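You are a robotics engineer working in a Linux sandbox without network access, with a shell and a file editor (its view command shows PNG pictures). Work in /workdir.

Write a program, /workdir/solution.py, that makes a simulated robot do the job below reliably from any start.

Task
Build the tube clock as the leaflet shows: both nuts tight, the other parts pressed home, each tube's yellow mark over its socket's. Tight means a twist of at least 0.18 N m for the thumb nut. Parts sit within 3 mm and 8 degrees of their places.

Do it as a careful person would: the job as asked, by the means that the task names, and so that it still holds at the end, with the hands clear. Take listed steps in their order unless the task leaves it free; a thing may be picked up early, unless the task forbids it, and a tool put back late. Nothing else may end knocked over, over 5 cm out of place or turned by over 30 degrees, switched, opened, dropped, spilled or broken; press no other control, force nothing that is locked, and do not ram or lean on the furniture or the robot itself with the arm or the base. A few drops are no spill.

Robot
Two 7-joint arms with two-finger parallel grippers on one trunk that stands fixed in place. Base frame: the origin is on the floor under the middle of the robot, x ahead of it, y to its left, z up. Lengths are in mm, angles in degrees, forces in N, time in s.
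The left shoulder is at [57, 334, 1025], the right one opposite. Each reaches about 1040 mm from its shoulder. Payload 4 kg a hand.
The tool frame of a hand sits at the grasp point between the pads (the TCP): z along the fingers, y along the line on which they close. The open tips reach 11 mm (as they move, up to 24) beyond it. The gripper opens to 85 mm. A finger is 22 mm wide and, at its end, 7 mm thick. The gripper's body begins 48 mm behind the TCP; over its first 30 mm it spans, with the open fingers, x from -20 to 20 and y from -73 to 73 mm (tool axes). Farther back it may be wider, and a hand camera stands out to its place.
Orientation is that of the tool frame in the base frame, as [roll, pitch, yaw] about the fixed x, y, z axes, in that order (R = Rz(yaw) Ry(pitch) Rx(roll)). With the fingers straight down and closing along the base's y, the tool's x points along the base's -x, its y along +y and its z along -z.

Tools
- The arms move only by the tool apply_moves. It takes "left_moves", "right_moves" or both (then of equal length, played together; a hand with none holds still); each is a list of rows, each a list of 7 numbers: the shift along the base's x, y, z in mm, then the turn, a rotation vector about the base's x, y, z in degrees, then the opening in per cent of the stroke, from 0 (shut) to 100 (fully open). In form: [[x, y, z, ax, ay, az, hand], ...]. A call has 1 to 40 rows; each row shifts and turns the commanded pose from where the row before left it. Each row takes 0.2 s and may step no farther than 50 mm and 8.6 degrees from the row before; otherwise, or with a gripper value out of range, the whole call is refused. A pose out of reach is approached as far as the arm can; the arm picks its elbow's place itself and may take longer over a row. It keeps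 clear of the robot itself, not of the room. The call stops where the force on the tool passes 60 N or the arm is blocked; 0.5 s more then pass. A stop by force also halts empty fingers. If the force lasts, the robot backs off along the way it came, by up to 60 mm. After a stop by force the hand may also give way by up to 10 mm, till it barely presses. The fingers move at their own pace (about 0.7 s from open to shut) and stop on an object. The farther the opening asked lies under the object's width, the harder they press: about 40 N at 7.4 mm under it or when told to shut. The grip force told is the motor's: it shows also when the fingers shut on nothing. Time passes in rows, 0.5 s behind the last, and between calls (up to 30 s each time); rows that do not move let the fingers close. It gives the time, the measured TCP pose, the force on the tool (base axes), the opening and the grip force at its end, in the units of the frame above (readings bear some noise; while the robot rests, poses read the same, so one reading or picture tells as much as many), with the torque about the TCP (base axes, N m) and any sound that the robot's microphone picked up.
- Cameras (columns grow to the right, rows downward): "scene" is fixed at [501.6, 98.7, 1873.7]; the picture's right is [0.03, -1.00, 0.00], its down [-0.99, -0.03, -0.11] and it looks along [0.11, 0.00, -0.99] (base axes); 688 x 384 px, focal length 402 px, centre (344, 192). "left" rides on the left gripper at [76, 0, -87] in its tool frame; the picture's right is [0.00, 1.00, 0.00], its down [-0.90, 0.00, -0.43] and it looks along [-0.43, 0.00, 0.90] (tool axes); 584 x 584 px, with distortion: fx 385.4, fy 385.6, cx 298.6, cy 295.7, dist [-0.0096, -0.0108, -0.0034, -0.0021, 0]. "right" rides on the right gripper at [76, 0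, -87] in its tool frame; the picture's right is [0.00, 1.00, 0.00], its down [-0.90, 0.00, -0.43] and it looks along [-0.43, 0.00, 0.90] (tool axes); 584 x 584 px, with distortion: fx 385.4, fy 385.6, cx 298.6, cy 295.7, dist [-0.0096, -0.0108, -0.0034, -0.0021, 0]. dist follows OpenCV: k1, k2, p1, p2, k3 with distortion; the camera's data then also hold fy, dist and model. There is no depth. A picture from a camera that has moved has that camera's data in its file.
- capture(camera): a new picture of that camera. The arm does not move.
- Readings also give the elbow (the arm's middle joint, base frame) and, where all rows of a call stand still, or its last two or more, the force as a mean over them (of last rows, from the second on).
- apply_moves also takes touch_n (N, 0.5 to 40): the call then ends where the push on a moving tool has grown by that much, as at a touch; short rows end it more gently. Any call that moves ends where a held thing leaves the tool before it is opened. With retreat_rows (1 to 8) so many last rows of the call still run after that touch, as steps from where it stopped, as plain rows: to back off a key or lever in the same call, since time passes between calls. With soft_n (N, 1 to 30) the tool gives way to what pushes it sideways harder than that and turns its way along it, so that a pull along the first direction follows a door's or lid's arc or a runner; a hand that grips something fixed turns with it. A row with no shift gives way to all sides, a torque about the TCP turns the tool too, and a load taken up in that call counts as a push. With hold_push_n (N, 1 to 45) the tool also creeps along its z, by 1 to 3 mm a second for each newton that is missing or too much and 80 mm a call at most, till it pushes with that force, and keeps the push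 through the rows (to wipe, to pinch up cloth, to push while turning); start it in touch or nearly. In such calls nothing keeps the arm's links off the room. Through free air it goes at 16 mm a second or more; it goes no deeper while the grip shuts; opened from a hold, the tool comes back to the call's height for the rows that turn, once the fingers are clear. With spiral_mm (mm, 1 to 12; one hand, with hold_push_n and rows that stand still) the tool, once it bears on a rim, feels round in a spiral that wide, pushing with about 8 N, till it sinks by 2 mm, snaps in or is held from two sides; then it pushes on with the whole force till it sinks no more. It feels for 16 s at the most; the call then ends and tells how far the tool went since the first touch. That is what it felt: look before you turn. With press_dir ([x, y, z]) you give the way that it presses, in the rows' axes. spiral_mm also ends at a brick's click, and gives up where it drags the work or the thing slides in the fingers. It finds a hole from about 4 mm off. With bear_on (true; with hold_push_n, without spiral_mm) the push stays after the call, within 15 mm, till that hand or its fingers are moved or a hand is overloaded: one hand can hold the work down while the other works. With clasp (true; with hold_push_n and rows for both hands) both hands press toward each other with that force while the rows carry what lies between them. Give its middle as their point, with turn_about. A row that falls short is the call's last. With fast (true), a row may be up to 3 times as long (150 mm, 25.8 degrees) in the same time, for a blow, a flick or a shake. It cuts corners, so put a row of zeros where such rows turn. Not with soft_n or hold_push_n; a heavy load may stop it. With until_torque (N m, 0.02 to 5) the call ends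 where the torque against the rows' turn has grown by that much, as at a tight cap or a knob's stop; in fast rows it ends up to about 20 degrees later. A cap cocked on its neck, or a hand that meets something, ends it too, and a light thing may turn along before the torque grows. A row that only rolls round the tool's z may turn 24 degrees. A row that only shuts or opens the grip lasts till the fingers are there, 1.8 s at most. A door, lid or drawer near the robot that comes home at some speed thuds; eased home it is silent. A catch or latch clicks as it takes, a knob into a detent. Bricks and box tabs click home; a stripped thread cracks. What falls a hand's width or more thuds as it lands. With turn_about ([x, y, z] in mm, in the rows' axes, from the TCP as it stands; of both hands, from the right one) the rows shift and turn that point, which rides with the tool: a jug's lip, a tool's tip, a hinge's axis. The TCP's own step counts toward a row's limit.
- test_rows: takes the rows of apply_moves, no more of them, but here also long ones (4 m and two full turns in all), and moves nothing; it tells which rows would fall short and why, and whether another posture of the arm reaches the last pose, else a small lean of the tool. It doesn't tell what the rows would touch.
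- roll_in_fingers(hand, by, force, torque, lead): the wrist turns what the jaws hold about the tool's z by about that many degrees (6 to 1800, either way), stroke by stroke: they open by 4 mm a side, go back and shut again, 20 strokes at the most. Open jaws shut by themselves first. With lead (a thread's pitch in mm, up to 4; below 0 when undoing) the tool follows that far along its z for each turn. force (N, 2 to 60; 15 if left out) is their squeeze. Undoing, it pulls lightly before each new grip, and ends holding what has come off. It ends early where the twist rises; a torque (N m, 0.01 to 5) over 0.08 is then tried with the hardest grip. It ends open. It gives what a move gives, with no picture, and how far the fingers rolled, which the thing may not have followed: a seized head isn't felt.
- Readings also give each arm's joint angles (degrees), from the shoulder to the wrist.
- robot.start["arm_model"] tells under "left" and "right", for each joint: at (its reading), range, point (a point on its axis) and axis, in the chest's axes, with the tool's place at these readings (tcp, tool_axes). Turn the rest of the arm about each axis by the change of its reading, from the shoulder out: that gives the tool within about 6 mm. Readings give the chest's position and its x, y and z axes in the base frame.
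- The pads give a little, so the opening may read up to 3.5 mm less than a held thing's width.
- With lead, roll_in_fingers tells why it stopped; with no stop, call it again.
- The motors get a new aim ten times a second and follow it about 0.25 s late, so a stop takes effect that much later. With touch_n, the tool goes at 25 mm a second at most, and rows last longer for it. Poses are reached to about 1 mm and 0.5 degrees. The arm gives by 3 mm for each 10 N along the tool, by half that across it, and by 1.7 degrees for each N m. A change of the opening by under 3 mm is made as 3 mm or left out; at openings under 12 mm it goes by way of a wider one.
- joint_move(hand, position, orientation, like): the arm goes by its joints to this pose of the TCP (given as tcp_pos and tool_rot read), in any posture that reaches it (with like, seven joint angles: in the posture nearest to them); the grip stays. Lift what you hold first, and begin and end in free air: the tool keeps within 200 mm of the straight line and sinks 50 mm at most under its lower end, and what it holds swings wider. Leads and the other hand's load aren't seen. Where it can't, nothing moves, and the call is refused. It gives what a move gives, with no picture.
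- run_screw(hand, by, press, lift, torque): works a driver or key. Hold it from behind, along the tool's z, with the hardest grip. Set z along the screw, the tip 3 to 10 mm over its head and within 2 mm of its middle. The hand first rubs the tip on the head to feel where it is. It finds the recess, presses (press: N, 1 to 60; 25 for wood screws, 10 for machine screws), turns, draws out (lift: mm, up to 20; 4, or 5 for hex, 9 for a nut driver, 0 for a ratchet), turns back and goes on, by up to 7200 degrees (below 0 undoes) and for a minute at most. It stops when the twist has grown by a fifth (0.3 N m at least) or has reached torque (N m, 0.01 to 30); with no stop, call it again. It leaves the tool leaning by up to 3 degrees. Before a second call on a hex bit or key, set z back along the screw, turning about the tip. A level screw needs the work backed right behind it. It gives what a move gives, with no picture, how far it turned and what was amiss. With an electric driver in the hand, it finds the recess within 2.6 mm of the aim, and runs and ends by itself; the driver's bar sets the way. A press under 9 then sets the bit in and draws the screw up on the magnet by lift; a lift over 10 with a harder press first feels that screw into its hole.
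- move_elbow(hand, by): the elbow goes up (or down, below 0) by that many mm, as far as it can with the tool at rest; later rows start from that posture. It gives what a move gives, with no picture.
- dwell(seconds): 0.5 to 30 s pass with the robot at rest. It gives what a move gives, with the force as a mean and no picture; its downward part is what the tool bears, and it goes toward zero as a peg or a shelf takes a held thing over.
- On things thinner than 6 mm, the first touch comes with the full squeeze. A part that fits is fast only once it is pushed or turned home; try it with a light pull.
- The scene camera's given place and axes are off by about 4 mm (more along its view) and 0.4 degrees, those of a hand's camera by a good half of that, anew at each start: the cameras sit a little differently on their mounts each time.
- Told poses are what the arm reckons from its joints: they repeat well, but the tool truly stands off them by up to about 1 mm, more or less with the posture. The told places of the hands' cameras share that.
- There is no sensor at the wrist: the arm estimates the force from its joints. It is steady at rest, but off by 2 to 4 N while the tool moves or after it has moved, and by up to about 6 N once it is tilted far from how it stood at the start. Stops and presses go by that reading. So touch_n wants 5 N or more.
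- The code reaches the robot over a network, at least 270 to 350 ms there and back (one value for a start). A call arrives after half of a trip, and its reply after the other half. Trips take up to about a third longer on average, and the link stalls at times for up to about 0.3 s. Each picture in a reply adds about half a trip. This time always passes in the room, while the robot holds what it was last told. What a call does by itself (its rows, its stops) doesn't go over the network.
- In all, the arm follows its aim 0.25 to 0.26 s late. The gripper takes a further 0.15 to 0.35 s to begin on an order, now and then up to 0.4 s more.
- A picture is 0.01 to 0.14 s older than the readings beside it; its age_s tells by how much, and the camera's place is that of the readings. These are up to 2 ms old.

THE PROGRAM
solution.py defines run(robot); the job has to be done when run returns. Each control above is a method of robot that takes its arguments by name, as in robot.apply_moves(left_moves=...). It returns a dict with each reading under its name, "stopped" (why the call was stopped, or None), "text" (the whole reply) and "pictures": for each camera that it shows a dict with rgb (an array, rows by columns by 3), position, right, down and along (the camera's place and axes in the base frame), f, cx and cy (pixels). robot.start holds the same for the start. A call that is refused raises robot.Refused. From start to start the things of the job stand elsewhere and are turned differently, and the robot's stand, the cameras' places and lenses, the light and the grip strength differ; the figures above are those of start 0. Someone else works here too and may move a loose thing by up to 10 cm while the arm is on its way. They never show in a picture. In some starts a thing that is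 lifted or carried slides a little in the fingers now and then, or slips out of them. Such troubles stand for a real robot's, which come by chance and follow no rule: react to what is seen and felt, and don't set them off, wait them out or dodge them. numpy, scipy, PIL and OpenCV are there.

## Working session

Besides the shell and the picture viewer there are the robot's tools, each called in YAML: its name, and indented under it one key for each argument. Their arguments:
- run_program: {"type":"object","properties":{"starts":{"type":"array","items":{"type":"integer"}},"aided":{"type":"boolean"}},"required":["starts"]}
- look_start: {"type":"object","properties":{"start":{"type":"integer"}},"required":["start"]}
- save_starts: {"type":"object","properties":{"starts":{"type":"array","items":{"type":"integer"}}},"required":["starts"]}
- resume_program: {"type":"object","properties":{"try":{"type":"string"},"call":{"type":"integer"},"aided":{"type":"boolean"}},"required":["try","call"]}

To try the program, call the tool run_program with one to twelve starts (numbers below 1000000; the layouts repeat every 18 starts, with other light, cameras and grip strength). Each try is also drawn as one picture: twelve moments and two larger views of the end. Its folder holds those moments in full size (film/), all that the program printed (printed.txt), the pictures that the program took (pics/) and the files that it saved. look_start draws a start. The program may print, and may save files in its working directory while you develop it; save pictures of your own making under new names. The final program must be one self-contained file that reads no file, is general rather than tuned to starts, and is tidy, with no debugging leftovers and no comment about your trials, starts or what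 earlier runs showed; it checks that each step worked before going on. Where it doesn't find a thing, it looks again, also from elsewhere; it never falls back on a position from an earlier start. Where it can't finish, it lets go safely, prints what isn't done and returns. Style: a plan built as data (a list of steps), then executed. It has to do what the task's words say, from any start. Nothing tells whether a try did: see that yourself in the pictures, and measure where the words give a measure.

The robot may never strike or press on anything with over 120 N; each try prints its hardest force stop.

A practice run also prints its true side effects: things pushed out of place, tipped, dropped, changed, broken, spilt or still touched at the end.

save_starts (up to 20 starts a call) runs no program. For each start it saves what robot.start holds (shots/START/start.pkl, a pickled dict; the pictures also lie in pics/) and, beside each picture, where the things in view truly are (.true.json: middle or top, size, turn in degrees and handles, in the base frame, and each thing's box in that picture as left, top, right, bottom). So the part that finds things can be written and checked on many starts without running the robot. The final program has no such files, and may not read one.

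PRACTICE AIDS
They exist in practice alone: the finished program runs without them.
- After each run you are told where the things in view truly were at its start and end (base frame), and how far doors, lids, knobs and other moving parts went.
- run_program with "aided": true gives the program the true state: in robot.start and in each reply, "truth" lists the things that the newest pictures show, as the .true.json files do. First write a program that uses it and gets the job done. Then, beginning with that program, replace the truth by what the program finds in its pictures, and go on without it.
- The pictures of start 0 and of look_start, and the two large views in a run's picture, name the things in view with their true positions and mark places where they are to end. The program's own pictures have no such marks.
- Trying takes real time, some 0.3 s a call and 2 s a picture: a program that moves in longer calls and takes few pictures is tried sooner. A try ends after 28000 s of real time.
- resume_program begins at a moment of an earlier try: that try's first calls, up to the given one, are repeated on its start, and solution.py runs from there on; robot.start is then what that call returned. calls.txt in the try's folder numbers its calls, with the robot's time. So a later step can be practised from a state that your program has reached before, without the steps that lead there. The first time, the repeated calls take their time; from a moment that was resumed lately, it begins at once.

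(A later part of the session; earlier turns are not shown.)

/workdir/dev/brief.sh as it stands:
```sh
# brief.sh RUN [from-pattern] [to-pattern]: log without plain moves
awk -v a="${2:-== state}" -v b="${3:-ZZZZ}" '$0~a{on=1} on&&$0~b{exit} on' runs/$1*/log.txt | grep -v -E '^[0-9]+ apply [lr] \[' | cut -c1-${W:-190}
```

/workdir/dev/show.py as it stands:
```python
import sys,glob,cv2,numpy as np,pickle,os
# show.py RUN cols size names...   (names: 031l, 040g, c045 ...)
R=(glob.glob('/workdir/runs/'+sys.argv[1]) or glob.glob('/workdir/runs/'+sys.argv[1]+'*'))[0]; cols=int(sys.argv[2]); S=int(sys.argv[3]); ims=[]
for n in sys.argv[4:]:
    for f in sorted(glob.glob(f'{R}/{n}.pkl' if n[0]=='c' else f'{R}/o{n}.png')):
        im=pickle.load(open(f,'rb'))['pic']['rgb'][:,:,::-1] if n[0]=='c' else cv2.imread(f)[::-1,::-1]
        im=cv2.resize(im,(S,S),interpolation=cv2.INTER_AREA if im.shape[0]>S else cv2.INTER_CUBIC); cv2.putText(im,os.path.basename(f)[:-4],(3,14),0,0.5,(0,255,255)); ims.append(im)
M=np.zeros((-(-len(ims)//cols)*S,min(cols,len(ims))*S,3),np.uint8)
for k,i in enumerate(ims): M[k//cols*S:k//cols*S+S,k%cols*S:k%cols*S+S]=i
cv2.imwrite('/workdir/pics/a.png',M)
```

```bash
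cd /workdir; cat dev/src/g_find.py dev/src/i_world.py
```

```text
# ---------------------------------------------------------------- finding things

CELL = 2.0
COUNTS = {"base": 1, "plate": 1, "rack": 2, "lamp": 2, "tube": 6, "driver": 1, "power": 1, "timer": 1, "knob": 2, "nut": 2}
KEY_COLOURS = {"base": ["white"], "plate": ["brass"], "rack": ["black"], "lamp": ["orange"], "tube": ["black"],
               "driver": ["green"], "power": ["red", "yellow"], "timer": ["navy"], "nut": ["silver"],
               "knob": ["black", "yellow"]}
SPIN_STEPS = {"driver": 180, "power": 180, "timer": 90, "tube": 15, "base": 180}


def attitudes(kind):
    """The ways in which a thing of this kind can lie, as poses."""
    upright, flipped, on_side = np.eye(4), turn("x", 180), turn("x", 90)
    if kind in MODULES:
        ways = [(upright, 20), (flipped, 20), (turn("x", 100), 20), (turn("x", -100), 20), (turn("y", 90), 30), (turn("y", -90), 30)]
        ways += [(turn(axis, lean), 30) for axis in "xy" for lean in (-32, 32)]
    elif kind == "tube":
        ways = [(on_side @ turn("z", roll), 12) for roll in (90, 180, 270)] + [(turn("x", lean), 12) for lean in (76, 104)]
    elif kind in ("nut", "knob"):
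        ways = [(upright, 360), (flipped, 360), (turn("x", 28), 45), (turn("x", 56), 30), (on_side, 30)]
    elif kind == "lamp":
        ways = [(upright, 360), (on_side, 15)]
    else:
        ways = [(upright, 6)]
    return np.array([turn("z", yaw) @ way for way, step in ways for yaw in range(0, 360, step)])


class Bench:
    """The work top: the mat, and a map of the heights of all that stands on it."""

    def __init__(self, views):
        self.grid = np.stack(np.meshgrid(*(np.arange(*span, CELL) for span in BENCH), indexing="ij"), -1)
        blue = ndimage.binary_opening(self.evidence(views, "mat", MAT_Z) > 0.2, iterations=4)
        patches = ndimage.label(blue)[0]
        blue &= np.bincount(patches.ravel())[patches] > 500
        if not blue.any():
            raise Trouble("the mat isn't in view")
        corners = cv2.boxPoints(cv2.minAreaRect(self.grid[blue].astype(np.float32)))
        self.mat = Solid([(*corner, z) for corner in corners for z in (MAT_Z - MAT_THICKNESS, MAT_Z)], "mat")
        self.on_table, self.misled = self.grid[..., 0] > corners[:, 0].min() - 12, []
        self.ground = self.with_things(np.full(blue.shape, MAT_Z - MAT_THICKNESS), [(Shape([self.mat]), np.eye(4))])

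    def lookups(self, views, material, z):
        """For each view and cell, how much the colour seen at height z speaks for the material (nan if unseen)."""
        points = np.dstack([self.grid, np.broadcast_to(z, self.grid.shape[:2])])
        for view in views:
            u, v = np.moveaxis(np.clip(view.pixel(points) + 0.5, 0, np.array(view.size) - 1).astype(int), -1, 0)
            yield np.where(view.bins[v, u] >= 0, EVIDENCE[NAMES.index(material)][view.bins[v, u]], np.nan)

    def evidence(self, views, material, z):
        seen = np.array(list(self.lookups(views, material, z)))
        return np.nansum(seen, 0) / np.maximum(np.isfinite(seen).sum(0), 1)

    def cells(self, points):
        index = np.rint((points[..., :2] - BENCH[:, 0]) / CELL).astype(int)
        return tuple(np.moveaxis(np.clip(index, 0, np.array(self.grid.shape[:2]) - 1), -1, 0))

    def with_things(self, heights, things):
        """The map of heights with these shapes standing in it."""
        heights = heights.copy()
        for shape, T in things:
            for solid in shape.solids:
                (i0, i1), (j0, j1) = self.cells(np.array([put(T, solid.points).min(0), put(T, solid.points).max(0)]))
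                patch = heights[i0:i1 + 1, j0:j1 + 1]
                above = np.c_[self.grid[i0:i1 + 1, j0:j1 + 1].reshape(-1, 2), np.full(patch.size, 2000.0)]
                np.maximum(patch, 2000 - solid.entry(put(inv(T), above), -T[None, 2, :3]).reshape(patch.shape), out=patch)
        return heights

    def footprint(self, things, margin):
        taken = self.with_things(np.zeros(self.ground.shape), things) > 0
        return ndimage.distance_transform_edt(~taken, CELL) <= margin if taken.any() else taken

    def occupied(self, views):
        """The cells that show something other than the mat or the table."""
        return (self.evidence(views, "ground", self.ground + 9) < 0) & self.on_table

    def clutter(self, views, things):
        """The things that aren't known, as two maps of heights: all that is left when the lines of sight to the ground
        are cut away, and what of it stands alone and tall, be it partly clear."""
        heights = np.where(sum(np.isfinite(seen) for seen in self.lookups(views, "ground", self.ground)), 0, 110.0)
        views, front = [copy.copy(view) for view in views], self.grid[self.on_table, 0].min()
        for view in views:
            known = np.any([view.covered(shape, T) for shape, T in things], 0)
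            floor = view.on_level(np.indices(view.size).T.reshape(-1, 2), MAT_Z)[:, 0].reshape(known.shape) < front + 8
            view.bins = np.where(ndimage.maximum_filter(known, 7) | floor | ~view.free, -1, view.colours)
        solid, filled = self.on_table.copy(), 0
        for rise in range(4, 110, 6):
            seen = np.array(list(self.lookups(views, "ground", self.ground + rise)))
            against = ndimage.uniform_filter(np.nan_to_num(seen, nan=-0.3), (1, 3, 3)).max(0)
            level = (against < 0.2) & np.isfinite(seen).any(0)
            solid &= ndimage.binary_opening(level, iterations=2)
            heights[solid], filled = rise + 3, filled + level
        (groups, count), posts = ndimage.label(ndimage.binary_dilation(filled > 6, iterations=4)), np.zeros(heights.shape)
        for group in (groups == n + 1 for n in range(count)):
            core = group & ndimage.binary_opening(filled > 11)
            if group.sum() < 1500 and core.sum() > 70:
                posts[ndimage.distance_transform_edt(~core, CELL) < 9] = 110
        return self.ground + np.array([np.maximum(heights, posts), posts]) * self.on_table

    def around(self, point, radius):
        return (np.linalg.norm(self.grid - point[:2], axis=2) < radius) & self.on_table

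    def lying(self, shape, way, places, rest):
        """For each of the places, the pose in which the shape rests there in this attitude."""
        poses, under = np.tile(way, (len(places), 1, 1)), put(way, shape.hull)
        poses[:, :2, 3] = places - put(way, shape.centre)[:2]
        poses[:, 2, 3] = (rest[self.cells(poses[:, None, :3, 3] + under)] - under[:, 2]).max(1)
        return poses

    def traced(self, kind, views, place, rest):
        """Poses near the place that are found by edges alone, as a mirroring thing needs it."""
        shape, trials = SHAPES[kind], []
        leans = [turn("z", yaw) @ turn("x", lean) for lean in (25, 42, 58, 90) for yaw in range(0, 360, 24)]
        places = place + lattice(*[np.arange(-7, 7.1, 1.0)] * 2)
        for way in (np.eye(4), turn("x", 180), *leans):
            poses = self.lying(shape, way, places, rest)
            T = poses[len(poses) // 2]
            shifts = poses[:, :3, 3] - T[:3, 3]
            strength = sum((edge_sweep(shape, T, view, shifts) for view in showing(views, shape, T)[-3:]), 0 * shifts[:, 0])
            trials.append((strength.max() * (1.15 if T[2, 2] > 0.99 else 1), poses[strength.argmax()]))
        prior = firmness([2, 2, 2, 6, 6, 6])
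        return [fit_edges(shape, T, showing(views, shape, T), prior, (4, 3, 2, 2), 1.0)[0]
                for strength, T in sorted(trials, key=lambda trial: -trial[0])[:6] if strength]

    def candidates(self, kind, views, where, rest, count):
        """The likeliest poses of things of this kind that lie in the cells 'where' on the heights 'rest'."""
        shape, turns = SHAPES[kind], attitudes(kind)
        keyed = np.max([self.evidence(views, material, rest + 9) for material in KEY_COLOURS[kind]], 0) > 0.2
        where = where & (ndimage.distance_transform_edt(~keyed, CELL) < 0.7 * shape.radius - 5)
        step = 2 if shape.radius < 50 else 4
        places = self.grid[::step, ::step][where[::step, ::step]]
        if not len(places):
            return []
        scores, found = np.array([LOOKS[kind].scores(self.lying(shape, way, places, rest), views, 1.5) for way in turns]), []
        while len(found) < count and scores.max() > 0.1:
            place = places[scores.max(0).argmax()]
            near = np.linalg.norm(places - place, axis=1) < min(0.8 * shape.radius, 25)
            here, fits = np.where(near, scores, -1), []
            while len(fits) < 3 and here.max() > max(0.1, scores.max() - 0.15):
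                a, k = np.unravel_index(here.argmax(), here.shape)
                T = self.lying(shape, turns[a], places[[k]], rest)[0]
                fits.append(settle(kind, T, views, 3, 15 if shape.radius < 25 else 8))
                here[turns[:, :3, 2] @ turns[a, :3, 2] > 0.9] = -1
            fits += self.traced(kind, views, place, rest) if kind == "nut" else []
            found.append(max(((T, merit(kind, T, views) - self.oddness(kind, T, rest)) for T in fits), key=lambda fit: fit[1]))
            scores[:, near] = -1
        return sorted(found, key=lambda fit: -fit[1])

    def oddness(self, kind, T, rest):
        """What speaks against a pose: that it floats or is sunk, isn't upright, or has misled before."""
        under = put(T, SHAPES[kind].hull)
        floating = abs((under[:, 2] - rest[self.cells(under)]).min())
        misled = sum(other == kind and np.linalg.norm(place - middle(kind, T)) < 12 for other, place in self.misled)
        return np.clip(0.03 * (floating - 2), 0, 0.15) + 0.05 * (kind != "tube" and T[2, 2] < 0.97) + 0.2 * misled

    def search(self, kind, views, where, rest, count):
        """Leads to so many things of this kind and to some runners-up, each a pose and how sure it is."""
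        found = []
        for T, sureness in self.candidates(kind, views, where, rest, 2 * count + 8):
            if all(np.linalg.norm(middle(kind, T) - middle(kind, P)) > 0.55 * SHAPES[kind].radius for P, _ in found):
                if len(found) < count and sureness > 0.6:
                    explain(views, SHAPES[kind], T)
                found.append((T, sureness))
        return found


def middle(kind, T):
    return put(T, SHAPES[kind].centre)


def showing(views, shape, T):
    points = put(T, shape.centre + np.vstack([share * (shape.hull - shape.centre) for share in (0.4, 0.7, 1)]))
    return [view for view in views if view.shows(view.pixel(points)).mean() > 0.25]


def best_spin(kind, T, views, rim=1.0):
    """Of the poses that differ from T by a turn about the part's own z, the one that the colours bear out best."""
    spins = np.array([T @ turn("z", spin) for spin in range(0, 360, SPIN_STEPS.get(kind, 360))])
    return spins[(LOOKS[kind].scores(spins, views, rim) + 0.01 * (np.arange(len(spins)) == 0)).argmax()]


def settle(kind, T, views, mm, degrees):
    """The pose of a lying thing that is known to within about so many mm and degrees."""
    big, views = SHAPES[kind].radius > 50, showing(views, SHAPES[kind], T)
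    if not views:
        return T
    spread = np.array([mm, mm, mm, 0.2, 0.2, degrees / 3] if big else [mm, mm, mm, degrees, degrees, degrees])
    T, _ = LOOKS[kind].climb(T, views, spread)
    T, _ = LOOKS[kind].climb(best_spin(kind, T, views), views, spread / 2, rounds=4)
    T, _ = fit_edges(SHAPES[kind], T, views, firmness(spread / 2), (4, 3, 2, 2), 1.5 if big else 1.0)
    if kind == "plate":
        slides = np.arange(-110, 110, 0.5)[:, None] * T[:3, 0]
        T = shift(*slides[sum(edge_sweep(PLATE_HOLES, T, view, slides, 0.7) for view in views).argmax()]) @ T
        T, _ = fit_edges(SHAPES[kind], T, views, firmness(spread / 2), (3, 2, 2), 1.5)
    return T


def support(kind, T, views, rim, screens=()):
    """How well the pictures' colours, and how well their edges, bear out a thing at this pose."""
    views = showing(views, SHAPES[kind], T)
    if not views:
        return np.array([-1.0, 0.0])
    _, miss, weight = map(np.concatenate, zip(*(edge_terms(SHAPES[kind], T, view, 2, 1.5, screens) for view in views)))
    return np.array([LOOKS[kind].scores(T[None], views, rim)[0], ((np.abs(miss) < 1) * weight).sum() / (len(miss) + 10)])


def merit(kind, T, views, rim=2.5, screens=()):
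    """How sure it is that a thing has this pose; rim weighs the ground around it."""
    return support(kind, T, views, rim, screens) @ ((0.5, 1) if kind == "nut" else (1, 0.5))


def explain(views, shape, T):
    """Marks the pixels that a known thing accounts for, so that they speak for nothing else."""
    for colour in {solid.colour for solid in shape.solids} - {"clear"}:
        piece = Shape([solid for solid in shape.solids if solid.colour == colour])
        for view in (view for view in views if view.shows(view.pixel(put(T, piece.corners))).any()):
            mask = cv2.dilate(view.covered(piece, T).astype(np.uint8), np.ones((3, 3))) > 0
            mask[mask] = (EVIDENCE[NAMES.index(colour)][view.bins[mask]] > 0) & (view.bins[mask] >= 0)
            view.bins[mask] = EXPLAINED


def mark_areas(T, view, spins):
    """For each turn of a tube about its axis, the area (square mm) in the picture that speaks for its yellow mark."""
    face, areas = lattice(np.arange(-2.8, 2.9, 0.4), (-10.55, -10.2), np.arange(10.7, 16.4, 0.4)), []
    eye = put(inv(T), view.eye)
    for spin in spins:
        points = put(turn("z", spin), face)
        sight = unit((eye - points)[:, :2])
        ahead, beside = (points[:, :2] * sight).sum(1), points[:, 0] * sight[:, 1] - points[:, 1] * sight[:, 0]
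        uv = np.rint(view.pixel(put(T, points[(ahead > 0) | (np.abs(beside) > 10.1)]))).astype(int)
        uv = uv[view.shows(uv)]
        areas.append(EVIDENCE[NAMES.index("yellow")][view.colours.take(np.unique(uv @ (1, view.size[0])))].sum())
    return np.array(areas) * (np.linalg.norm(eye) / view.K[0, 0]) ** 2


def spun(T, views, hints=0.0):
    """A tube's pose, turned about its axis to where its mark shows, or else is likeliest to hide; the area that shows of
    the mark; and the hints for the next look: what speaks against each further turn."""
    spins, areas = (np.arange(0, 360, 1.5) + 180) % 360 - 180, 0
    ring = put(T, [put(turn("z", spin), MARK.centre) for spin in spins])
    for view in views:
        seen = mark_areas(T, view, spins)
        screened = ndimage.maximum_filter1d(hidden(ring, view.eye, view.screens), 21, mode="wrap")
        areas += np.maximum(seen, 0) + 0.4 * np.minimum(seen + 8, 0) * ~screened
    areas = ndimage.uniform_filter1d(areas, 3, mode="wrap")
    odds = areas + hints
    k = (odds - np.abs(spins) / 30).argmax()
    if areas[k] < 4 and abs(spins[k]) > 10:
        k = ndimage.gaussian_filter1d(odds, 10, mode="wrap").argmax()
    return T @ turn("z", spins[k]), areas[k], np.maximum(np.roll(odds, -k) - odds.max(), -8)


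def slid(kind, shape, T, tool, views):
    """The likeliest poses of a part that may have slid or swung between the pads."""
    slides = lattice(np.arange(-10, 10.1), [0], np.arange(-10, 14.1))
    shifts, trials = slides @ tool[:3, :3].T, []
    for swing in range(-36, 37, 3):
        poses = np.tile(tool @ turn("y", swing) @ inv(tool) @ T, (len(shifts), 1, 1))
        scores = np.mean([edge_sweep(shape, poses[0], view, shifts, 2.0) for view in views], 0) / 8
        poses[:, :3, 3] += shifts
        scores += LOOKS[kind].scores(poses, views, 0.3) - np.linalg.norm(slides, axis=1) / 400 - abs(swing) / 1200
        trials.append((scores.max(), poses[scores.argmax()]))
    return [pose for _, pose in sorted(trials, key=lambda trial: -trial[0])[:3]]


def held_pose(kind, T, tool, views, hints):
    """The pose of a part that is thought to lie at T between the pads, how well it is borne out, and the new hints."""
    shape, paired = BARE_TUBE if kind == "tube" else SHAPES[kind], len(views) > 1
    sight = axes_zy(middle(kind, T) - views[0].eye, tool[:3, 1])
    prior = firmness([2, 0.4, 2, 0.5, 3, 0.5], tool) if paired else firmness([2, 0.3, 0.15, 0.3, 0.3, 0.3], sight)
    if kind == "plate":
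        prior += firmness([99, 99, 99, 0.02, 99, 0.05], T)

    def fitted(T, hints=hints):
        T, _ = fit_edges(shape, T, views, prior, (6, 4, 3, 2, 2), 0.7)
        if kind == "tube":
            T, area, hints = spun(T, views, hints)
            if area > 8:
                loose = np.linalg.inv(prior) + 9 * np.outer(*[np.r_[0, 0, 0, T[:3, 2]]] * 2)
                T, _ = fit_edges(SHAPES[kind], T, views, np.linalg.inv(loose), (2, 2, 2), 0.7)
        return T, support(kind, T, views, 0.3) @ (0.25, 1), hints
    kept = fitted(T)
    other = max(map(fitted, slid(kind, shape, T, tool, views)), key=lambda fit: fit[1])
    return other if other[1] > kept[1] + (0.04 if paired else 0.2) else kept
# ---------------------------------------------------------------- what is known of the bench

class Thing:
    def __init__(self, kind, pose, sureness=1.0):
        self.kind, self.pose, self.sureness, self.hints = kind, pose, sureness, 0.0

    @property
    def shape(self):
        return SHAPES[self.kind]


class World:
    """Where the base, the seated parts and the loose things are."""

    def __init__(self):
        self.bench, self.base, self.clutter, self.posts = None, None, None, None
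        self.loose, self.seated, self.bumps = [], {}, []
        self.rebuild()

    def assembly(self, but=None):
        """The shape of the base with the parts that sit in it, leaving out that of one step."""
        return Shape(BASE.solids + [solid.moved(shift(*step.place) @ spin, step.fit == "press")
                                    for step, spin in self.seated.items() if step != but for solid in SHAPES[step.kind].solids])

    def rebuild(self):
        SHAPES["base"] = self.assembly()
        LOOKS["base"] = Looks(SHAPES["base"])

    def things(self, *but):
        return [(thing.shape, thing.pose) for thing in (self.base, *self.loose) if thing not in but]

    def seat(self, step):
        return self.base.pose @ shift(*step.place)

    def strays(self, kind):
        """The loose things of this kind that lie on the base."""
        return [thing for thing in self.loose if thing.kind == kind
                and (np.abs(put(inv(self.base.pose), middle(kind, thing.pose))[:2]) < BASE_HALF).all()]

    def on_stud(self, thing):
        places = [self.seat(step)[:3, 3] for step in PLAN if step.fit == "screw"]
        return any(np.linalg.norm((thing.pose[:3, 3] - place) / (4, 4, 14)) < 1 for place in places)

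    def room(self, *but, step=None):
        """The free space, leaving out some loose things, and what a step's part is to cover."""
        known = self.bench.with_things(self.bench.ground, self.things(*but) + self.bumps)
        if step:
            seat = self.seat(step)
            known = np.minimum(known, np.where(self.bench.footprint([(SHAPES[step.kind], seat)], 0), seat[2, 3], np.inf))
        return Room(known, self.clutter, self.posts)

    def rest(self, kind):
        """The heights that a thing of this kind may lie on."""
        if kind in ("base", "rack", "plate"):
            return self.bench.ground + (PLATE_SUPPORT if kind == "plate" else 0)
        under = [(thing.shape, shift(z=-RACK_HOLES * (kind == "lamp" and thing.kind == "rack")) @ thing.pose)
                 for thing in (self.base, *self.loose) if thing.kind in ("base", "plate", "rack")]
        return ndimage.grey_opening(self.bench.with_things(self.bench.ground, under), 8)

    def rested(self, kind, T, views):
        """The pose drawn onto the ground, if the thing lies flat on level ground."""
        shape = SHAPES[kind]
        under = self.rest(kind)[self.bench.cells(put(T, shape.centre + 0.7 * (shape.hull - shape.centre)))]
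        axis = T[:3, 2] * (1, 1, 0) if kind == "tube" else UP * np.sign(T[2, 2])
        slant = 20 if kind in ROUND else -1 if kind in MODULES and T[2, 2] < 0 else 7
        if np.ptp(under) > 1 or angle(T[:3, 2], axis) > slant or abs(put(T, shape.hull)[:, 2].min() - under[0]) > 4:
            return T
        level = turn(np.cross(T[:3, 2], axis), angle(T[:3, 2], axis))
        flat = shift(*middle(kind, T)) @ level @ shift(*-middle(kind, T)) @ T
        flat[2, 3] += under[0] - put(flat, shape.corners)[:, 2].min()
        spin = np.outer(*[np.r_[0, 0, 0, flat[:3, 2]]] * 2)
        prior = np.linalg.inv(np.diag([9, 9, 0.1, 0.1, 0.1, 16]) + 25 * spin)
        return fit_edges(shape, flat, views, prior, (5, 4, 3, 2, 2), 1.0)[0]

    def take_stock(self, views, wanted):
        """Finds the base and so many loose things of each kind in pictures of the whole bench."""
        bench = self.bench = self.bench or Bench(views)
        near, self.loose = bench.footprint([(Shape([bench.mat]), np.eye(4))], 130) & bench.on_table, []
        for kind, count in wanted.items():
            occupied, bulky = bench.occupied(views), SHAPES[kind].radius > 50
            where = near & ndimage.binary_dilation(occupied, iterations=3)
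            if not bulky:
                deep = ndimage.distance_transform_edt(ndimage.binary_closing(occupied), CELL) > 21
                where = near & (ndimage.distance_transform_edt(~deep, CELL) > 10)
            leads = bench.search(kind, views, where, self.rest(kind), count)[:count] if count else []
            if kind == "base" and not (leads and leads[0][1] > 0.5):
                raise Trouble("the clock's base isn't in view")
            found = [Thing(kind, T, sureness) for T, sureness in leads if sureness > 0.45]
            if kind == "base":
                self.base = found[0]
            else:
                self.loose += found
            for thing in found:
                thing.pose = self.facing(kind, thing.pose)
                explain(views, thing.shape, thing.pose)
                if kind in ("base", "plate") or kind == "knob" and thing.sureness > 0.7:
                    near &= ~bench.footprint([(thing.shape, thing.pose)], 2)
        self.clutter, self.posts = bench.clutter(views, self.things())

    def locate(self, thing, views, radius):
        """Looks for a loose thing within the radius of where it was; tells how sure the find is."""
        kind, views = thing.kind, [copy.copy(view) for view in views]
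        for view in views:
            view.bins = view.bins.copy()
        for shape, T in self.things(thing):
            explain(views, shape, T)
        T = settle(kind, thing.pose, views, 2.5, 8)
        fits = [(T, merit(kind, T, views) - self.bench.oddness(kind, T, self.rest(kind)) + 0.03)]
        where = self.bench.around(middle(kind, thing.pose), radius)
        fits += self.bench.candidates(kind, views, where, self.rest(kind), 1 if radius < 20 else 6)
        others = [middle(kind, other.pose) for other in self.loose if other.kind == kind and other is not thing]
        fits = [fit for fit in fits if all(np.linalg.norm(middle(kind, fit[0]) - p) > 14 for p in others)] or fits
        T = self.rested(kind, max(fits, key=lambda fit: fit[1])[0], views)
        if kind == "tube":
            T, _, thing.hints = spun(T, views)
        return self.facing(kind, T), merit(kind, T, views[-1:])

    def facing(self, kind, T):
        """The pose; for the plate, whose ends are alike, the one that is nearer to its pose in the clock."""
        return T @ turn("z", 180 * (kind == "plate" and T[:3, 0] @ self.base.pose[:3, 0] < 0))
```

```bash
cd /workdir; awk '/^533 |^532 /{on=1} /^541 /{exit} on' runs/030_start41/log.txt | cut -c1-170; echo ...; awk '/^592 /{on=1} /^598 /{exit} on' runs/030_start41/log.txt | cut -c1-170;  echo ...; awk '/^608 /{on=1} /^613 /{exit} on' runs/030_start41/log.txt | cut -c1-170; python3 dev/show.py 030_start41 4 380 533l 535l 547l 583l 591l 603l 607l 620l
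```

```text
532 apply l [789.5, 168.3, 878.9] F [-0.3, -1.4, 0.6] w 85.3 0 J [33, 43, -2, 64, -60] t 1449
  locate 533 tube 8 [  1.8  -2.1  -4.5 -15.9  10.7   4.5] 0.73 err [ 0.1 -2.8  5.1] tilt 109/89 yaw -19.0/44 0s
  pick 19.4 left tilt 15 w 70.0 gape 16.0 flaw 3.0 1s
534 apply l [819.0, 191.6, 830.1] F [-0.8, -1.3, -1.0] w 85.3 0 J [24, 14, -12, 82, -57] t 1453
  locate 535 tube 8 [-0.5 -1.1  1.1  4.1 -0.8  3.5] 0.63 err [ 1.1 -2.3  4.8] tilt 109/91 yaw -19.0/48 0s
  pick 19.0 left tilt 30 w 70.0 gape 16.0 flaw 3.0 0s
536 apply l [821.3, 188.4, 807.4] F [0.1, -2.3, 0.5] w 85.3 0 J [33, 32, -4, 66, -68] t 1456
537 apply l touch_n=8 [821.3, 188.4, 782.3] F [-0.2, -1.1, 0.9] M [0.05, -0.22, 0.07] w 85.3 0 J [33, 32, -4, 64, -69] t 1458
538 apply l [821.4, 188.7, 783.3] F [-0.8, -1.1, 2.8] w 64.3 37 J [33, 32, -4, 64, -69] t 1460
539 apply l [821.2, 188.5, 782.1] F [-0.9, -1.7, 0.8] w 84.7 0 J [33, 32, -4, 64, -69] t 1461
540 apply l [821.9, 188.5, 807.6] F [-0.3, -2.4, -0.5] w 84.7 0 J [33, 31, -4, 66, -68] t 1463
  # tube 4: the fingers missed the tube
...
592 apply l [710.6, 317.2, 825.2] F [1.3, -1.6, 0.5] w 36.0 0 J [-12, 53, 11, 69, 72] t 1564
593 apply l touch_n=8 [710.8, 317.0, 800.1] F [-0.1, -2.6, -0.2] M [0.18, -0.24, 0.16] w 36.0 0 J [-11, 54, 11, 66, 72] t 1566
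594 apply l [712.7, 317.4, 806.2] F [-1.2, -1.3, 6.5] w 0.0 28 J [-11, 54, 11, 66, 72] t 1568
595 apply l [712.4, 317.2, 806.3] F [-0.9, -2.2, -1.8] w 36.0 0 J [-12, 54, 11, 67, 72] t 1570
596 apply l [710.9, 317.0, 825.5] F [-0.5, -1.7, -0.7] w 36.0 0 J [-12, 52, 11, 70, 72] t 1571
  # tube 4: the fingers missed the tube
597 apply l [710.8, 317.5, 834.5] F [-1.2, -2.8, -1.5] w 36.0 0 J [-12, 52, 11, 71, 72] t 1572
...
608 apply l [709.0, 316.0, 825.8] F [-0.3, -2.8, 0.1] w 36.0 0 J [-18, 53, 17, 70, 68] t 1593
609 apply l touch_n=8 [708.6, 316.9, 801.2] F [-1.4, -2.5, -1.3] M [0.41, -0.44, 0.08] w 36.0 0 J [-18, 54, 17, 68, 68] t 1595
610 apply l [710.7, 317.1, 806.0] F [-1.4, -0.7, 4.8] w 0.0 28 J [-18, 54, 17, 68, 68] t 1597
611 apply l [710.7, 317.0, 806.1] F [-1.0, -1.4, -0.4] w 36.0 0 J [-18, 54, 17, 68, 68] t 1599
612 apply l [709.0, 316.4, 826.5] F [-1.6, -2.6, -1.6] w 36.0 0 J [-18, 53, 17, 70, 68] t 1601
  # tube 4: the fingers missed the tube
```

View /workdir/pics/a.png

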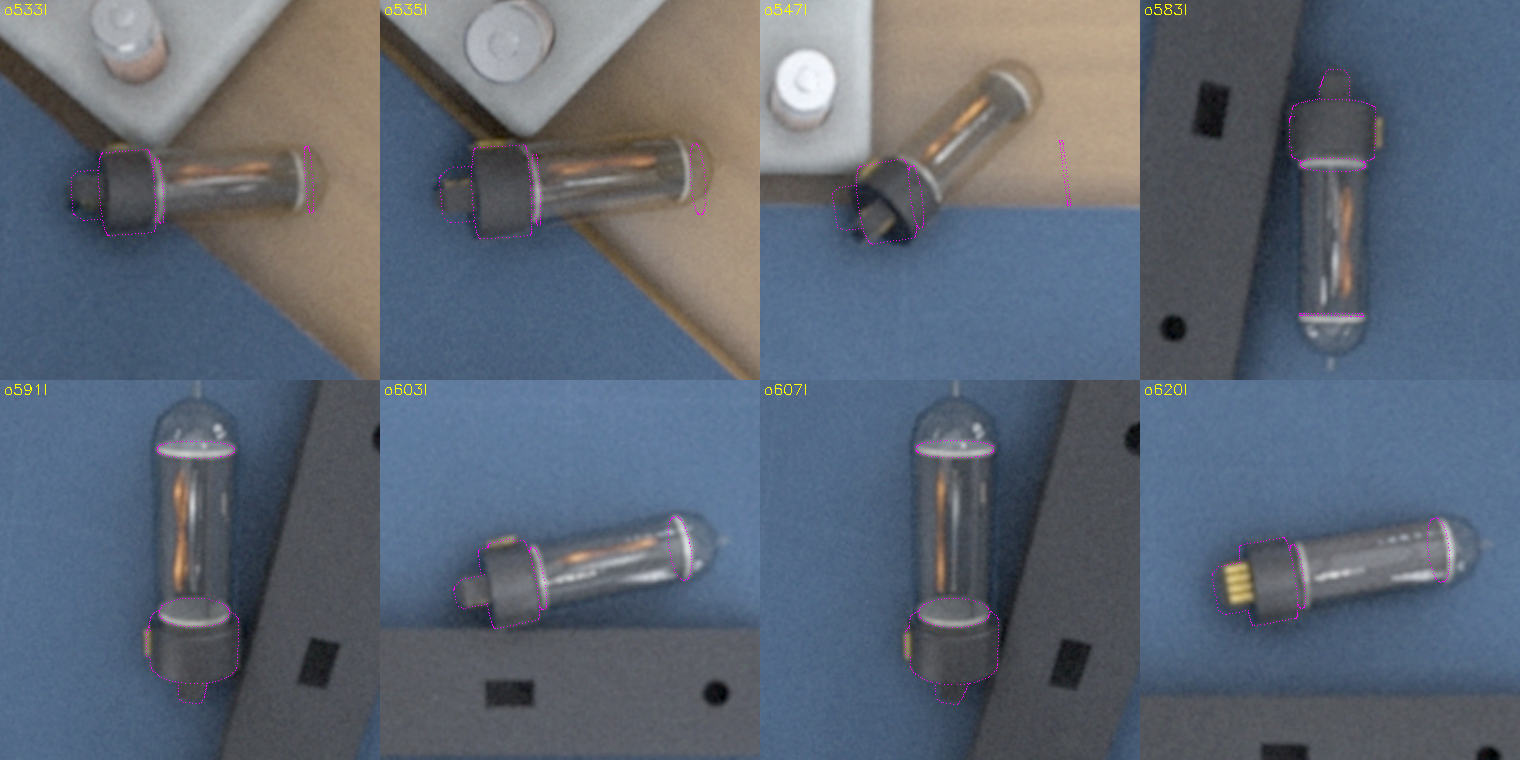

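```bash
cd /workdir; bash dev/brief.sh 030_start50 "state.*tube 5" "state.*tube 6" | grep -v -E "^  File|^    [a-z~^]|^Trace|^$|^During" | cut -c1-160 | head -70; grep -n "flaw [5-9]" runs/030_*/log.txt | cut -c1-100
```

```text
== state 522 tube 5 real 2906
  pick 21.8 left tilt 1 w 20.2 gape 16.0 flaw 8.8 0s
  pick 8.4 left tilt 5 w 18.0 gape 16.0 flaw 0.0 2s
  locate 524 tube 8 [ 3.  -1.9  6.6  1.4  0.5 -4.5] 0.63 err [0.2 0.  6.5] tilt 67/65 yaw -86.0/-85 0s
  pick 8.4 left tilt 5 w 18.0 gape 16.0 flaw 0.0 0s
  locate 526 tube 8 [-0.1  1.1 -4.4  2.4 -1.1  0.1] 0.54 err [-0.2  0.5  1.5] tilt 67/66 yaw -86.0/-85 0s
  # tube 5: the tube isn't where it was
  locate 533 tube 135 [ -7.2  17.3   2.7  -7.4 -41.1  82.7] 0.48 err [ 19.8 -15.6 -10. ] tilt 67/90 yaw -86.0/-8 4s
== state 567 survey real 3059
  stock ra[632 294]0.86 ra[562 293]0.74 tu[597 323]0.74 tu[847 450]0.48
  pick 21.8 left tilt 0 w 20.2 gape 16.0 flaw 8.8 0s
  pick 24.7 left tilt 14 w 20.2 gape 16.0 flaw 0.0 0s
  locate 569 tube 8 [ 0.4 -0.3 -0.8 -1.2 -7.   0.8] 0.71 err [-1.3 -0.2  0.1] tilt 91/90 yaw 159.0/167 1s
  pick 31.9 left tilt 0 w 20.2 gape 16.0 flaw 8.8 0s
  locate 571 tube 8 [ 0.2 -0.   0.1 -0.2 -1.   0.1] 0.77 err [-1.1 -0.2  0.2] tilt 91/90 yaw 159.0/168 1s
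  pick 22.1 left tilt 0 w 20.2 gape 16.0 flaw 8.8 0s
573 apply l touch_n=8 [593.6, 301.0, 800.4] F [-0.1, 0.8, 1.3] M [0.0, -0.04, 0.23] w 36.0 0 J [-31, 86, 30, 53, -103] t 1536
  # tube 5: the fingers missed the tube
  locate 583 tube 135 [-0.7  0.5 10.4  3.9 15.5 -1.6] 0.77 err [-0.8  0.1  0.6] tilt 91/90 yaw 158.0/-16 4s
  pick 24.7 left tilt 14 w 20.2 gape 16.0 flaw 0.0 0s
  pick 22.1 left tilt 0 w 20.2 gape 16.0 flaw 8.8 0s
  locate 585 tube 8 [-0.1 -0.6 -0.3 -0.9 -2.9 -0.5] 0.56 err [-0.6 -0.6  0.2] tilt 91/90 yaw 158.0/-16 0s
  pick 31.9 left tilt 0 w 20.2 gape 16.0 flaw 8.8 0s
  locate 587 tube 8 [  1.    0.1   0.2  -4.6 -17.4   1.1] 0.73 err [-0.2 -0.4  0.3] tilt 91/90 yaw 158.0/166 1s
  pick 22.1 left tilt 0 w 20.2 gape 16.0 flaw 8.8 0s
589 apply l touch_n=8 [593.8, 301.3, 800.2] F [-0.1, -1.4, -0.1] M [0.34, 0.01, 0.36] w 36.4 0 J [-28, 85, 27, 52, -100] t 1567
  # tube 5: the fingers missed the tube
  locate 600 tube 135 [ 16.7  35.3  30.8 -21.6 -63.6  38.2] 0.5 err [ 16.1 -14.   -3.4] tilt 67/114 yaw -86.0/-171 2s
== state 634 survey real 3233
  stock ra[632 293]0.82 ra[561 292]0.73 tu[852 486]0.54 tu[603 355]0.51
  pick 23.8 left tilt 16 w 20.2 gape 16.0 flaw 0.0 0s
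  pick 37.5 left tilt 0 w 20.2 gape 16.0 flaw 8.8 0s
  locate 636 tube 8 [ 2.2  1.2 -0.9 -1.3 -6.3  5.8] 0.53 err [268.9 119.3 -21.5] tilt 67/100 yaw -86.0/179 0s
  # tube 5: the tube isn't where it was
           ~~~~~~~~~~~~^^^^^^
                ~~~~~~~~~~^^^^^^
                                                                ~~~~~~~~~~^^^^^^^
<run_path>.Trouble: the tube isn't where it was
<run_path>.Abort: troubles
runs/030_start40/log.txt:762:  pick 22.0 left tilt 0 w 20.2 gape 16.0 flaw 8.8 0s
runs/030_start40/log.txt:765:  pick 21.8 left tilt 0 w 20.2 gape 16.0 flaw 8.8 0s
runs/030_start41/log.txt:788:  pick 22.2 left tilt 0 w 20.2 gape 16.0 flaw 8.8 0s
runs/030_start41/log.txt:791:  pick 22.2 left tilt 0 w 20.2 gape 16.0 flaw 8.8 0s
runs/030_start41/log.txt:794:  pick 21.8 left tilt 0 w 20.2 gape 16.0 flaw 8.8 0s
runs/030_start41/log.txt:809:  pick 21.8 left tilt 0 w 20.2 gape 16.0 flaw 8.8 0s
runs/030_start41/log.txt:812:  pick 21.8 left tilt 0 w 20.2 gape 16.0 flaw 8.8 0s
runs/030_start41/log.txt:815:  pick 21.8 left tilt 0 w 20.2 gape 16.0 flaw 8.8 0s
runs/030_start46/log.txt:752:  pick 26.8 left tilt 15 w 20.2 gape 6.0 flaw 8.8 0s
runs/030_start46/log.txt:811:  pick 26.8 left tilt 15 w 20.2 gape 6.0 flaw 8.8 0s
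runs/030_start46/log.txt:894:  pick 26.8 left tilt 15 w 20.2 gape 6.0 flaw 8.8 0s
runs/030_start46/log.txt:950:  pick 26.8 left tilt 15 w 20.2 gape 6.0 flaw 8.8 0s
runs/030_start46/log.txt:1032:  pick 26.8 left tilt 15 w 20.2 gape 6.0 flaw 8.8 0s
runs/030_start46/log.txt:1036:  pick 21.8 left tilt 0 w 20.2 gape 16.0 flaw 8.8 0s
runs/030_start46/log.txt:1039:  pick 21.8 left tilt 0 w 20.2 gape 16.0 flaw 8.8 0s
runs/030_start46/log.txt:1055:  pick 26.8 left tilt 15 w 20.2 gape 6.0 flaw 8.8 0s
runs/030_start46/log.txt:1109:  pick 26.8 left tilt 15 w 20.2 gape 6.0 flaw 8.8 0s
runs/030_start46/log.txt:1113:  pick 26.8 left tilt 15 w 20.2 gape 6.0 flaw 8.8 0s
runs/030_start46/log.txt:1116:  pick 22.0 left tilt 0 w 20.2 gape 16.0 flaw 8.8 0s
runs/030_start47/log.txt:533:  pick 19.1 left tilt 1 w 20.2 gape 16.0 flaw 6.0 0s
runs/030_start47/log.txt:602:  pick 19.1 left tilt 1 w 20.2 gape 16.0 flaw 6.0 0s
runs/030_start47/log.txt:713:  pick 19.1 left tilt 1 w 20.2 gape 16.0 flaw 6.0 0s
runs/030_start47/log.txt:769:  pick 19.1 left tilt 1 w 20.2 gape 16.0 flaw 6.0 0s
runs/030_start47/log.txt:835:  pick 19.1 left tilt 1 w 20.2 gape 16.0 flaw 6.0 0s
runs/030_start47/log.txt:904:  pick 19.1 left tilt 1 w 20.2 gape 16.0 flaw 6.0 0s
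runs/030_start47/log.txt:910:  pick 19.1 left tilt 0 w 20.2 gape 16.0 flaw 6.0 0s
runs/030_start47/log.txt:913:  pick 19.1 left tilt 0 w 20.2 gape 16.0 flaw 6.0 0s
runs/030_start49/log.txt:538:  pick 21.8 left tilt 1 w 20.2 gape 16.0 flaw 8.8 0s
runs/030_start49/log.txt:604:  pick 21.8 left tilt 1 w 20.2 gape 16.0 flaw 8.8 0s
runs/030_start49/log.txt:686:  pick 21.8 left tilt 1 w 20.2 gape 16.0 flaw 8.8 0s
runs/030_start49/log.txt:742:  pick 21.8 left tilt 1 w 20.2 gape 16.0 flaw 8.8 0s
runs/030_start49/log.txt:814:  pick 21.8 left tilt 1 w 20.2 gape 16.0 flaw 8.8 0s
runs/030_start49/log.txt:892:  pick 21.8 left tilt 1 w 20.2 gape 16.0 flaw 8.8 0s
runs/030_start49/log.txt:899:  pick 21.8 left tilt 0 w 20.2 gape 16.0 flaw 8.8 0s
runs/030_start49/log.txt:909:  pick 21.8 left tilt 0 w 20.2 gape 16.0 flaw 8.8 0s
runs/030_start50/log.txt:456:  pick 21.8 left tilt 1 w 20.2 gape 16.0 flaw 8.8 0s
runs/030_start50/log.txt:516:  pick 21.8 left tilt 1 w 20.2 gape 16.0 flaw 8.8 0s
runs/030_start50/log.txt:575:  pick 21.8 left tilt 1 w 20.2 gape 16.0 flaw 8.8 0s
runs/030_start50/log.txt:632:  pick 21.8 left tilt 1 w 20.2 gape 16.0 flaw 8.8 0s
runs/030_start50/log.txt:733:  pick 21.8 left tilt 1 w 20.2 gape 16.0 flaw 8.8 0s
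runs/030_start50/log.txt:767:  pick 21.8 left tilt 0 w 20.2 gape 16.0 flaw 8.8 0s
runs/030_start50/log.txt:771:  pick 31.9 left tilt 0 w 20.2 gape 16.0 flaw 8.8 0s
runs/030_start50/log.txt:774:  pick 22.1 left tilt 0 w 20.2 gape 16.0 flaw 8.8 0s
runs/030_start50/log.txt:788:  pick 22.1 left tilt 0 w 20.2 gape 16.0 flaw 8.8 0s
runs/030_start50/log.txt:791:  pick 31.9 left tilt 0 w 20.2 gape 16.0 flaw 8.8 0s
runs/030_start50/log.txt:794:  pick 22.1 left tilt 0 w 20.2 gape 16.0 flaw 8.8 0s
runs/030_start50/log.txt:829:  pick 37.5 left tilt 0 w 20.2 gape 16.0 flaw 8.8 0s
runs/030_start50/log.txt:860:  pick 37.5 left tilt 0 w 20.2 gape 16.0 flaw 8.8 0s
runs/030_start50/log.txt:871:  pick 37.5 left tilt 0 w 20.2 gape 16.0 flaw 8.8 0s
```

```bash
cd /workdir; bash dev/brief.sh 030_start49 "state.*tube 6" "ZZZ" | grep -v -E "^  File|^    [a-z~^]|^Trace|^$|^During" | cut -c1-160 | head -40
```

```text
== state 631 tube 6 real 3429
  pick 21.8 left tilt 1 w 20.2 gape 16.0 flaw 8.8 0s
  locate 633 tube 8 [  0.5   0.3  -3.8   4.9 -11.5  -0.4] 0.8 err [-1.1  0.2  0.2] tilt 91/83 yaw 0.0/-150 0s
  pick inf 0s
  locate 637 tube 135 [-0.9  0.1  4.5 -3.9 22.9  0.8] 0.7 err [-1.5  0.5  0.6] tilt 91/90 yaw 0.0/-8 2s
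  pick 21.8 left tilt 0 w 20.2 gape 16.0 flaw 8.8 0s
  locate 639 tube 8 [ 0.3  0.5 -0.5 -0.6 -2.  -0.2] 0.53 err [-1.1  1.  -0.1] tilt 91/90 yaw 0.0/-7 0s
  # tube 6: the tube isn't where it was
  locate 646 tube 135 [-0.9 -0.5  1.   0.9  4.1 -0.2] 0.7 err [-1.9  0.5  1.1] tilt 91/90 yaw 0.0/-8 2s
  pick 21.8 left tilt 0 w 20.2 gape 16.0 flaw 8.8 0s
  locate 648 tube 8 [ 1.1  0.4 -1.  -1.  -5.1  0.3] 0.54 err [-1.   0.9 -0.1] tilt 91/90 yaw 0.0/-7 0s
  # tube 6: the tube isn't where it was
  locate 656 tube 135 [ -9.2  48.6  -0.6 -53.9 -80.9 -64.7] 0.38 err [17.8 23.1  8.9] tilt 91/74 yaw 0.0/107 2s
== state 690 survey real 3589
  stock ra[632 343]0.86 ra[562 343]0.75 tu[852 538]0.56
  pick 24.7 left tilt 16 w 20.2 gape 16.0 flaw 0.2 0s
  locate 692 tube 8 [  1.    1.9 -10.3  17.5  14.   -0.2] 0.54 err [261.9 150.3 -10.2] tilt 91/70 yaw 0.0/177 0s
  # tube 6: the tube isn't where it was
  locate 699 tube 135 [-39.1 121.4   7.1  -3.   27.6  16.2] 0.63 err [218.1 273.2  -6.5] tilt 91/76 yaw 0.0/-166 2s
  pick 25.1 left tilt 20 w 20.2 gape 16.0 flaw 0.2 0s
  locate 701 tube 8 [  -2.4   59.3    2.8   -0.7   21.4 -176.7] 0.45 err [214.8 263.5 -12.1] tilt 91/90 yaw 0.0/-0 0s
  # tube 6: the tube isn't where it was
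           ~~~~~~~~~~~~^^^^^^
                ~~~~~~~~~~^^^^^^
                                                                ~~~~~~~~~~^^^^^^^
<run_path>.Trouble: the tube isn't where it was
<run_path>.Abort: troubles
== end ["tube 6 Abort('troubles')"] real 3657
```

```bash
cd /workdir; sed -n 760,790p runs/030_start40/log.txt | cut -c1-150; echo; sed -n 905,925p runs/030_start47/log.txt | cut -c1-150;  python3 dev/show.py 030_start50 4 380 524l 526l 533l 571l 585l 600l 636l; cp pics/a.png pics/b.png; python3 dev/show.py 030_start49 4 380 633l 637l 639l 656l 692l 699l 701l; python3 -c "
import cv2,numpy as np
a=cv2.imread('pics/b.png');b=cv2.imread('pics/a.png');cv2.imwrite('pics/a.png',cv2.resize(np.vstack([a,b]),None,fx=.8,fy=.8,interpolation=cv2.INTER_AREA))"
```

```text
528 apply l [556.1, 379.3, 887.9] F [-0.1, 1.8, 0.8] w 66.0 0 J [-16, 72, 15, 79, 102] t 1534
  locate 529 tube 8 [ 0.5  0.8 -0.9  0.2 -1.3 -0. ] 0.81 err [-0.5  0.3 -0.2] tilt 91/90 yaw -10.0/157 1s
  pick 22.0 left tilt 0 w 20.2 gape 16.0 flaw 8.8 0s
530 apply l [540.0, 345.2, 845.3] F [-0.5, 0.9, 0.3] w 66.0 0 J [-30, 95, 24, 52, 90] t 1537
  locate 531 tube 8 [-0.1  0.  -0.1  4.9 15.2 -0.3] 0.84 err [-0.4  0.3 -0.3] tilt 91/90 yaw -10.0/-16 1s
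  pick 21.8 left tilt 0 w 20.2 gape 16.0 flaw 8.8 0s
532 apply l [540.1, 344.2, 824.3] F [0.3, 2.6, 1.9] w 36.0 0 J [-29, 96, 25, 49, 89] t 1540
533 apply l touch_n=8 [540.1, 344.7, 799.1] F [0.8, 2.3, 2.1] M [-0.34, 0.21, 0.13] w 36.0 0 J [-28, 97, 27, 45, 88] t 1542
534 apply l [540.1, 344.9, 799.4] F [0.8, 2.1, 2.6] w 18.4 41 J [-28, 97, 27, 45, 88] t 1544
535 apply l [540.1, 344.2, 830.0] F [-0.4, 2.0, 1.1] w 18.4 41 J [-30, 96, 25, 49, 89] t 1545
  grasp [536] [ 0.  -0.   0.1 -0.   0.6  0. ] 0.66 err [-0.5  0.6 -1.2] tilt 91/91 yaw -12.0/-13 0s
  move lay down
  pick 4.1 left tilt 0 w 20.2 gape 16.0 flaw 0.0 0s
  pick 4.1 left tilt 0 w 20.2 gape 16.0 flaw 0.0 0s
  pick 4.1 left tilt 0 w 20.2 gape 16.0 flaw 0.0 0s
  pick 4.1 left tilt 0 w 20.2 gape 16.0 flaw 0.0 0s
  pick 4.1 left tilt 0 w 20.2 gape 16.0 flaw 0.0 0s
  pick 4.1 left tilt 0 w 20.2 gape 16.0 flaw 0.0 0s
  pick 4.1 left tilt 0 w 20.2 gape 16.0 flaw 0.0 0s
  pick 4.1 left tilt 0 w 20.2 gape 16.0 flaw 0.0 0s
537 apply l [636.8, 224.6, 815.8] F [0.0, 1.9, 1.0] w 18.0 40 J [-29, 69, 28, 65, 91] t 1551
  grasp [538] [-0.1 -0.   0.  -0.   0.3 -0. ] 0.63 err [-0.8  0.9 -1.5] tilt 90/90 yaw -31.0/-29 1s
539 apply l touch_n=8 [636.4, 223.4, 805.5] F [-1.0, 2.5, 1.3] M [-0.25, -0.1, 0.1] w 18.0 41 J [-29, 69, 28, 64, 91] t 1553
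540 apply l touch_n=5 [636.7, 223.6, 799.4] F [-0.7, 1.5, 1.9] M [-0.14, -0.16, 0.12] w 18.0 41 J [-29, 69, 28, 64, 91] t 1556
    > stopped in row 7 (left hand): TOUCH
541 apply l [636.7, 223.6, 799.4] F [-0.8, 1.7, 1.3] w 30.8 0 J [-29, 69, 28, 64, 91] t 1557
542 apply l [636.7, 223.6, 824.4] F [-0.5, 1.9, 1.7] w 30.8 0 J [-30, 68, 28, 66, 92] t 1559
543 apply l [583.9, 199.5, 902.3] F [0.1, 1.0, 1.2] w 84.8 0 J [4, 102, 7, 31, -22] t 1564
545 apply l [584.3, 288.5, 902.6] F [-0.4, 1.0, 1.6] w 84.8 0 J [0, 106, 4, 28, -8] t 1566
  locate 546 tube 135 [ 1.5 -0.7  0.1  2.6  4.5  0.3] 1.08 err [-0.7  0.4  0.2] tilt 91/90 yaw -27.0/-30 5s
  pick 26.1 right tilt 45 w 18.0 gape 6.0 flaw 1.0 2s

643 apply l [490.3, 467.4, 893.3] F [0.0, 0.7, 3.1] w 65.1 0 J [-62, 98, 44, 65, 83] t 1707
  locate 644 tube 8 [ -0.    1.   -1.4  -5.  -13.5   0. ] 0.86 err [0.7 0.  0.4] tilt 91/90 yaw 174.0/165 0s
  pick 20.4 left tilt 0 w 18.0 gape 6.0 flaw 0.2 0s
645 apply l [473.0, 395.8, 835.7] F [0.1, 3.5, 2.4] w 62.4 0 J [-58, 108, 47, 55, 70] t 1709
  locate 646 tube 8 [ 0.3 -0.1  0.3 -0.6 -2.6 -0.4] 0.9 err [ 0.7 -0.1  0.6] tilt 91/90 yaw 174.0/165 0s
  pick 19.1 left tilt 0 w 20.2 gape 16.0 flaw 6.0 0s
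647 apply l [482.0, 430.3, 843.0] F [-0.3, 1.6, 1.2] w 65.1 0 J [-59, 104, 48, 58, 75] t 1712
  locate 648 tube 8 [-0.   0.1  0.1  0.1  0.8  0.1] 0.99 err [ 0.7 -0.   0.8] tilt 91/90 yaw 174.0/165 0s
  pick 19.1 left tilt 0 w 20.2 gape 16.0 flaw 6.0 0s
649 apply l [482.3, 428.5, 822.4] F [0.3, 0.6, 1.1] w 36.5 0 J [-57, 105, 49, 55, 74] t 1714
650 apply l touch_n=8 [482.4, 429.1, 797.6] F [0.9, 1.4, 0.4] M [-0.08, 0.15, 0.12] w 36.5 0 J [-54, 106, 52, 52, 72] t 1716
651 apply l [482.4, 429.5, 798.5] F [1.9, 2.4, 2.6] w 19.2 45 J [-54, 106, 52, 52, 72] t 1717
652 apply l [482.6, 429.2, 828.2] F [2.4, 0.1, 0.9] w 19.2 45 J [-57, 105, 48, 55, 74] t 1719
  grasp [653] [0.3 0.1 0.1 0.  0.3 0.6] 0.76 err [1.  0.2 0.2] tilt 91/89 yaw 170.0/163 0s
  move lay down
  pick 4.4 left tilt 0 w 20.2 gape 16.0 flaw 0.0 0s
  pick 4.4 left tilt 0 w 20.2 gape 16.0 flaw 0.0 0s
  pick 4.4 left tilt 0 w 20.2 gape 16.0 flaw 0.0 0s
  pick 4.4 left tilt 0 w 20.2 gape 16.0 flaw 0.0 0s
  pick 4.4 left tilt 0 w 20.2 gape 16.0 flaw 0.0 0s
  pick 4.4 left tilt 0 w 20.2 gape 16.0 flaw 0.0 0s
```

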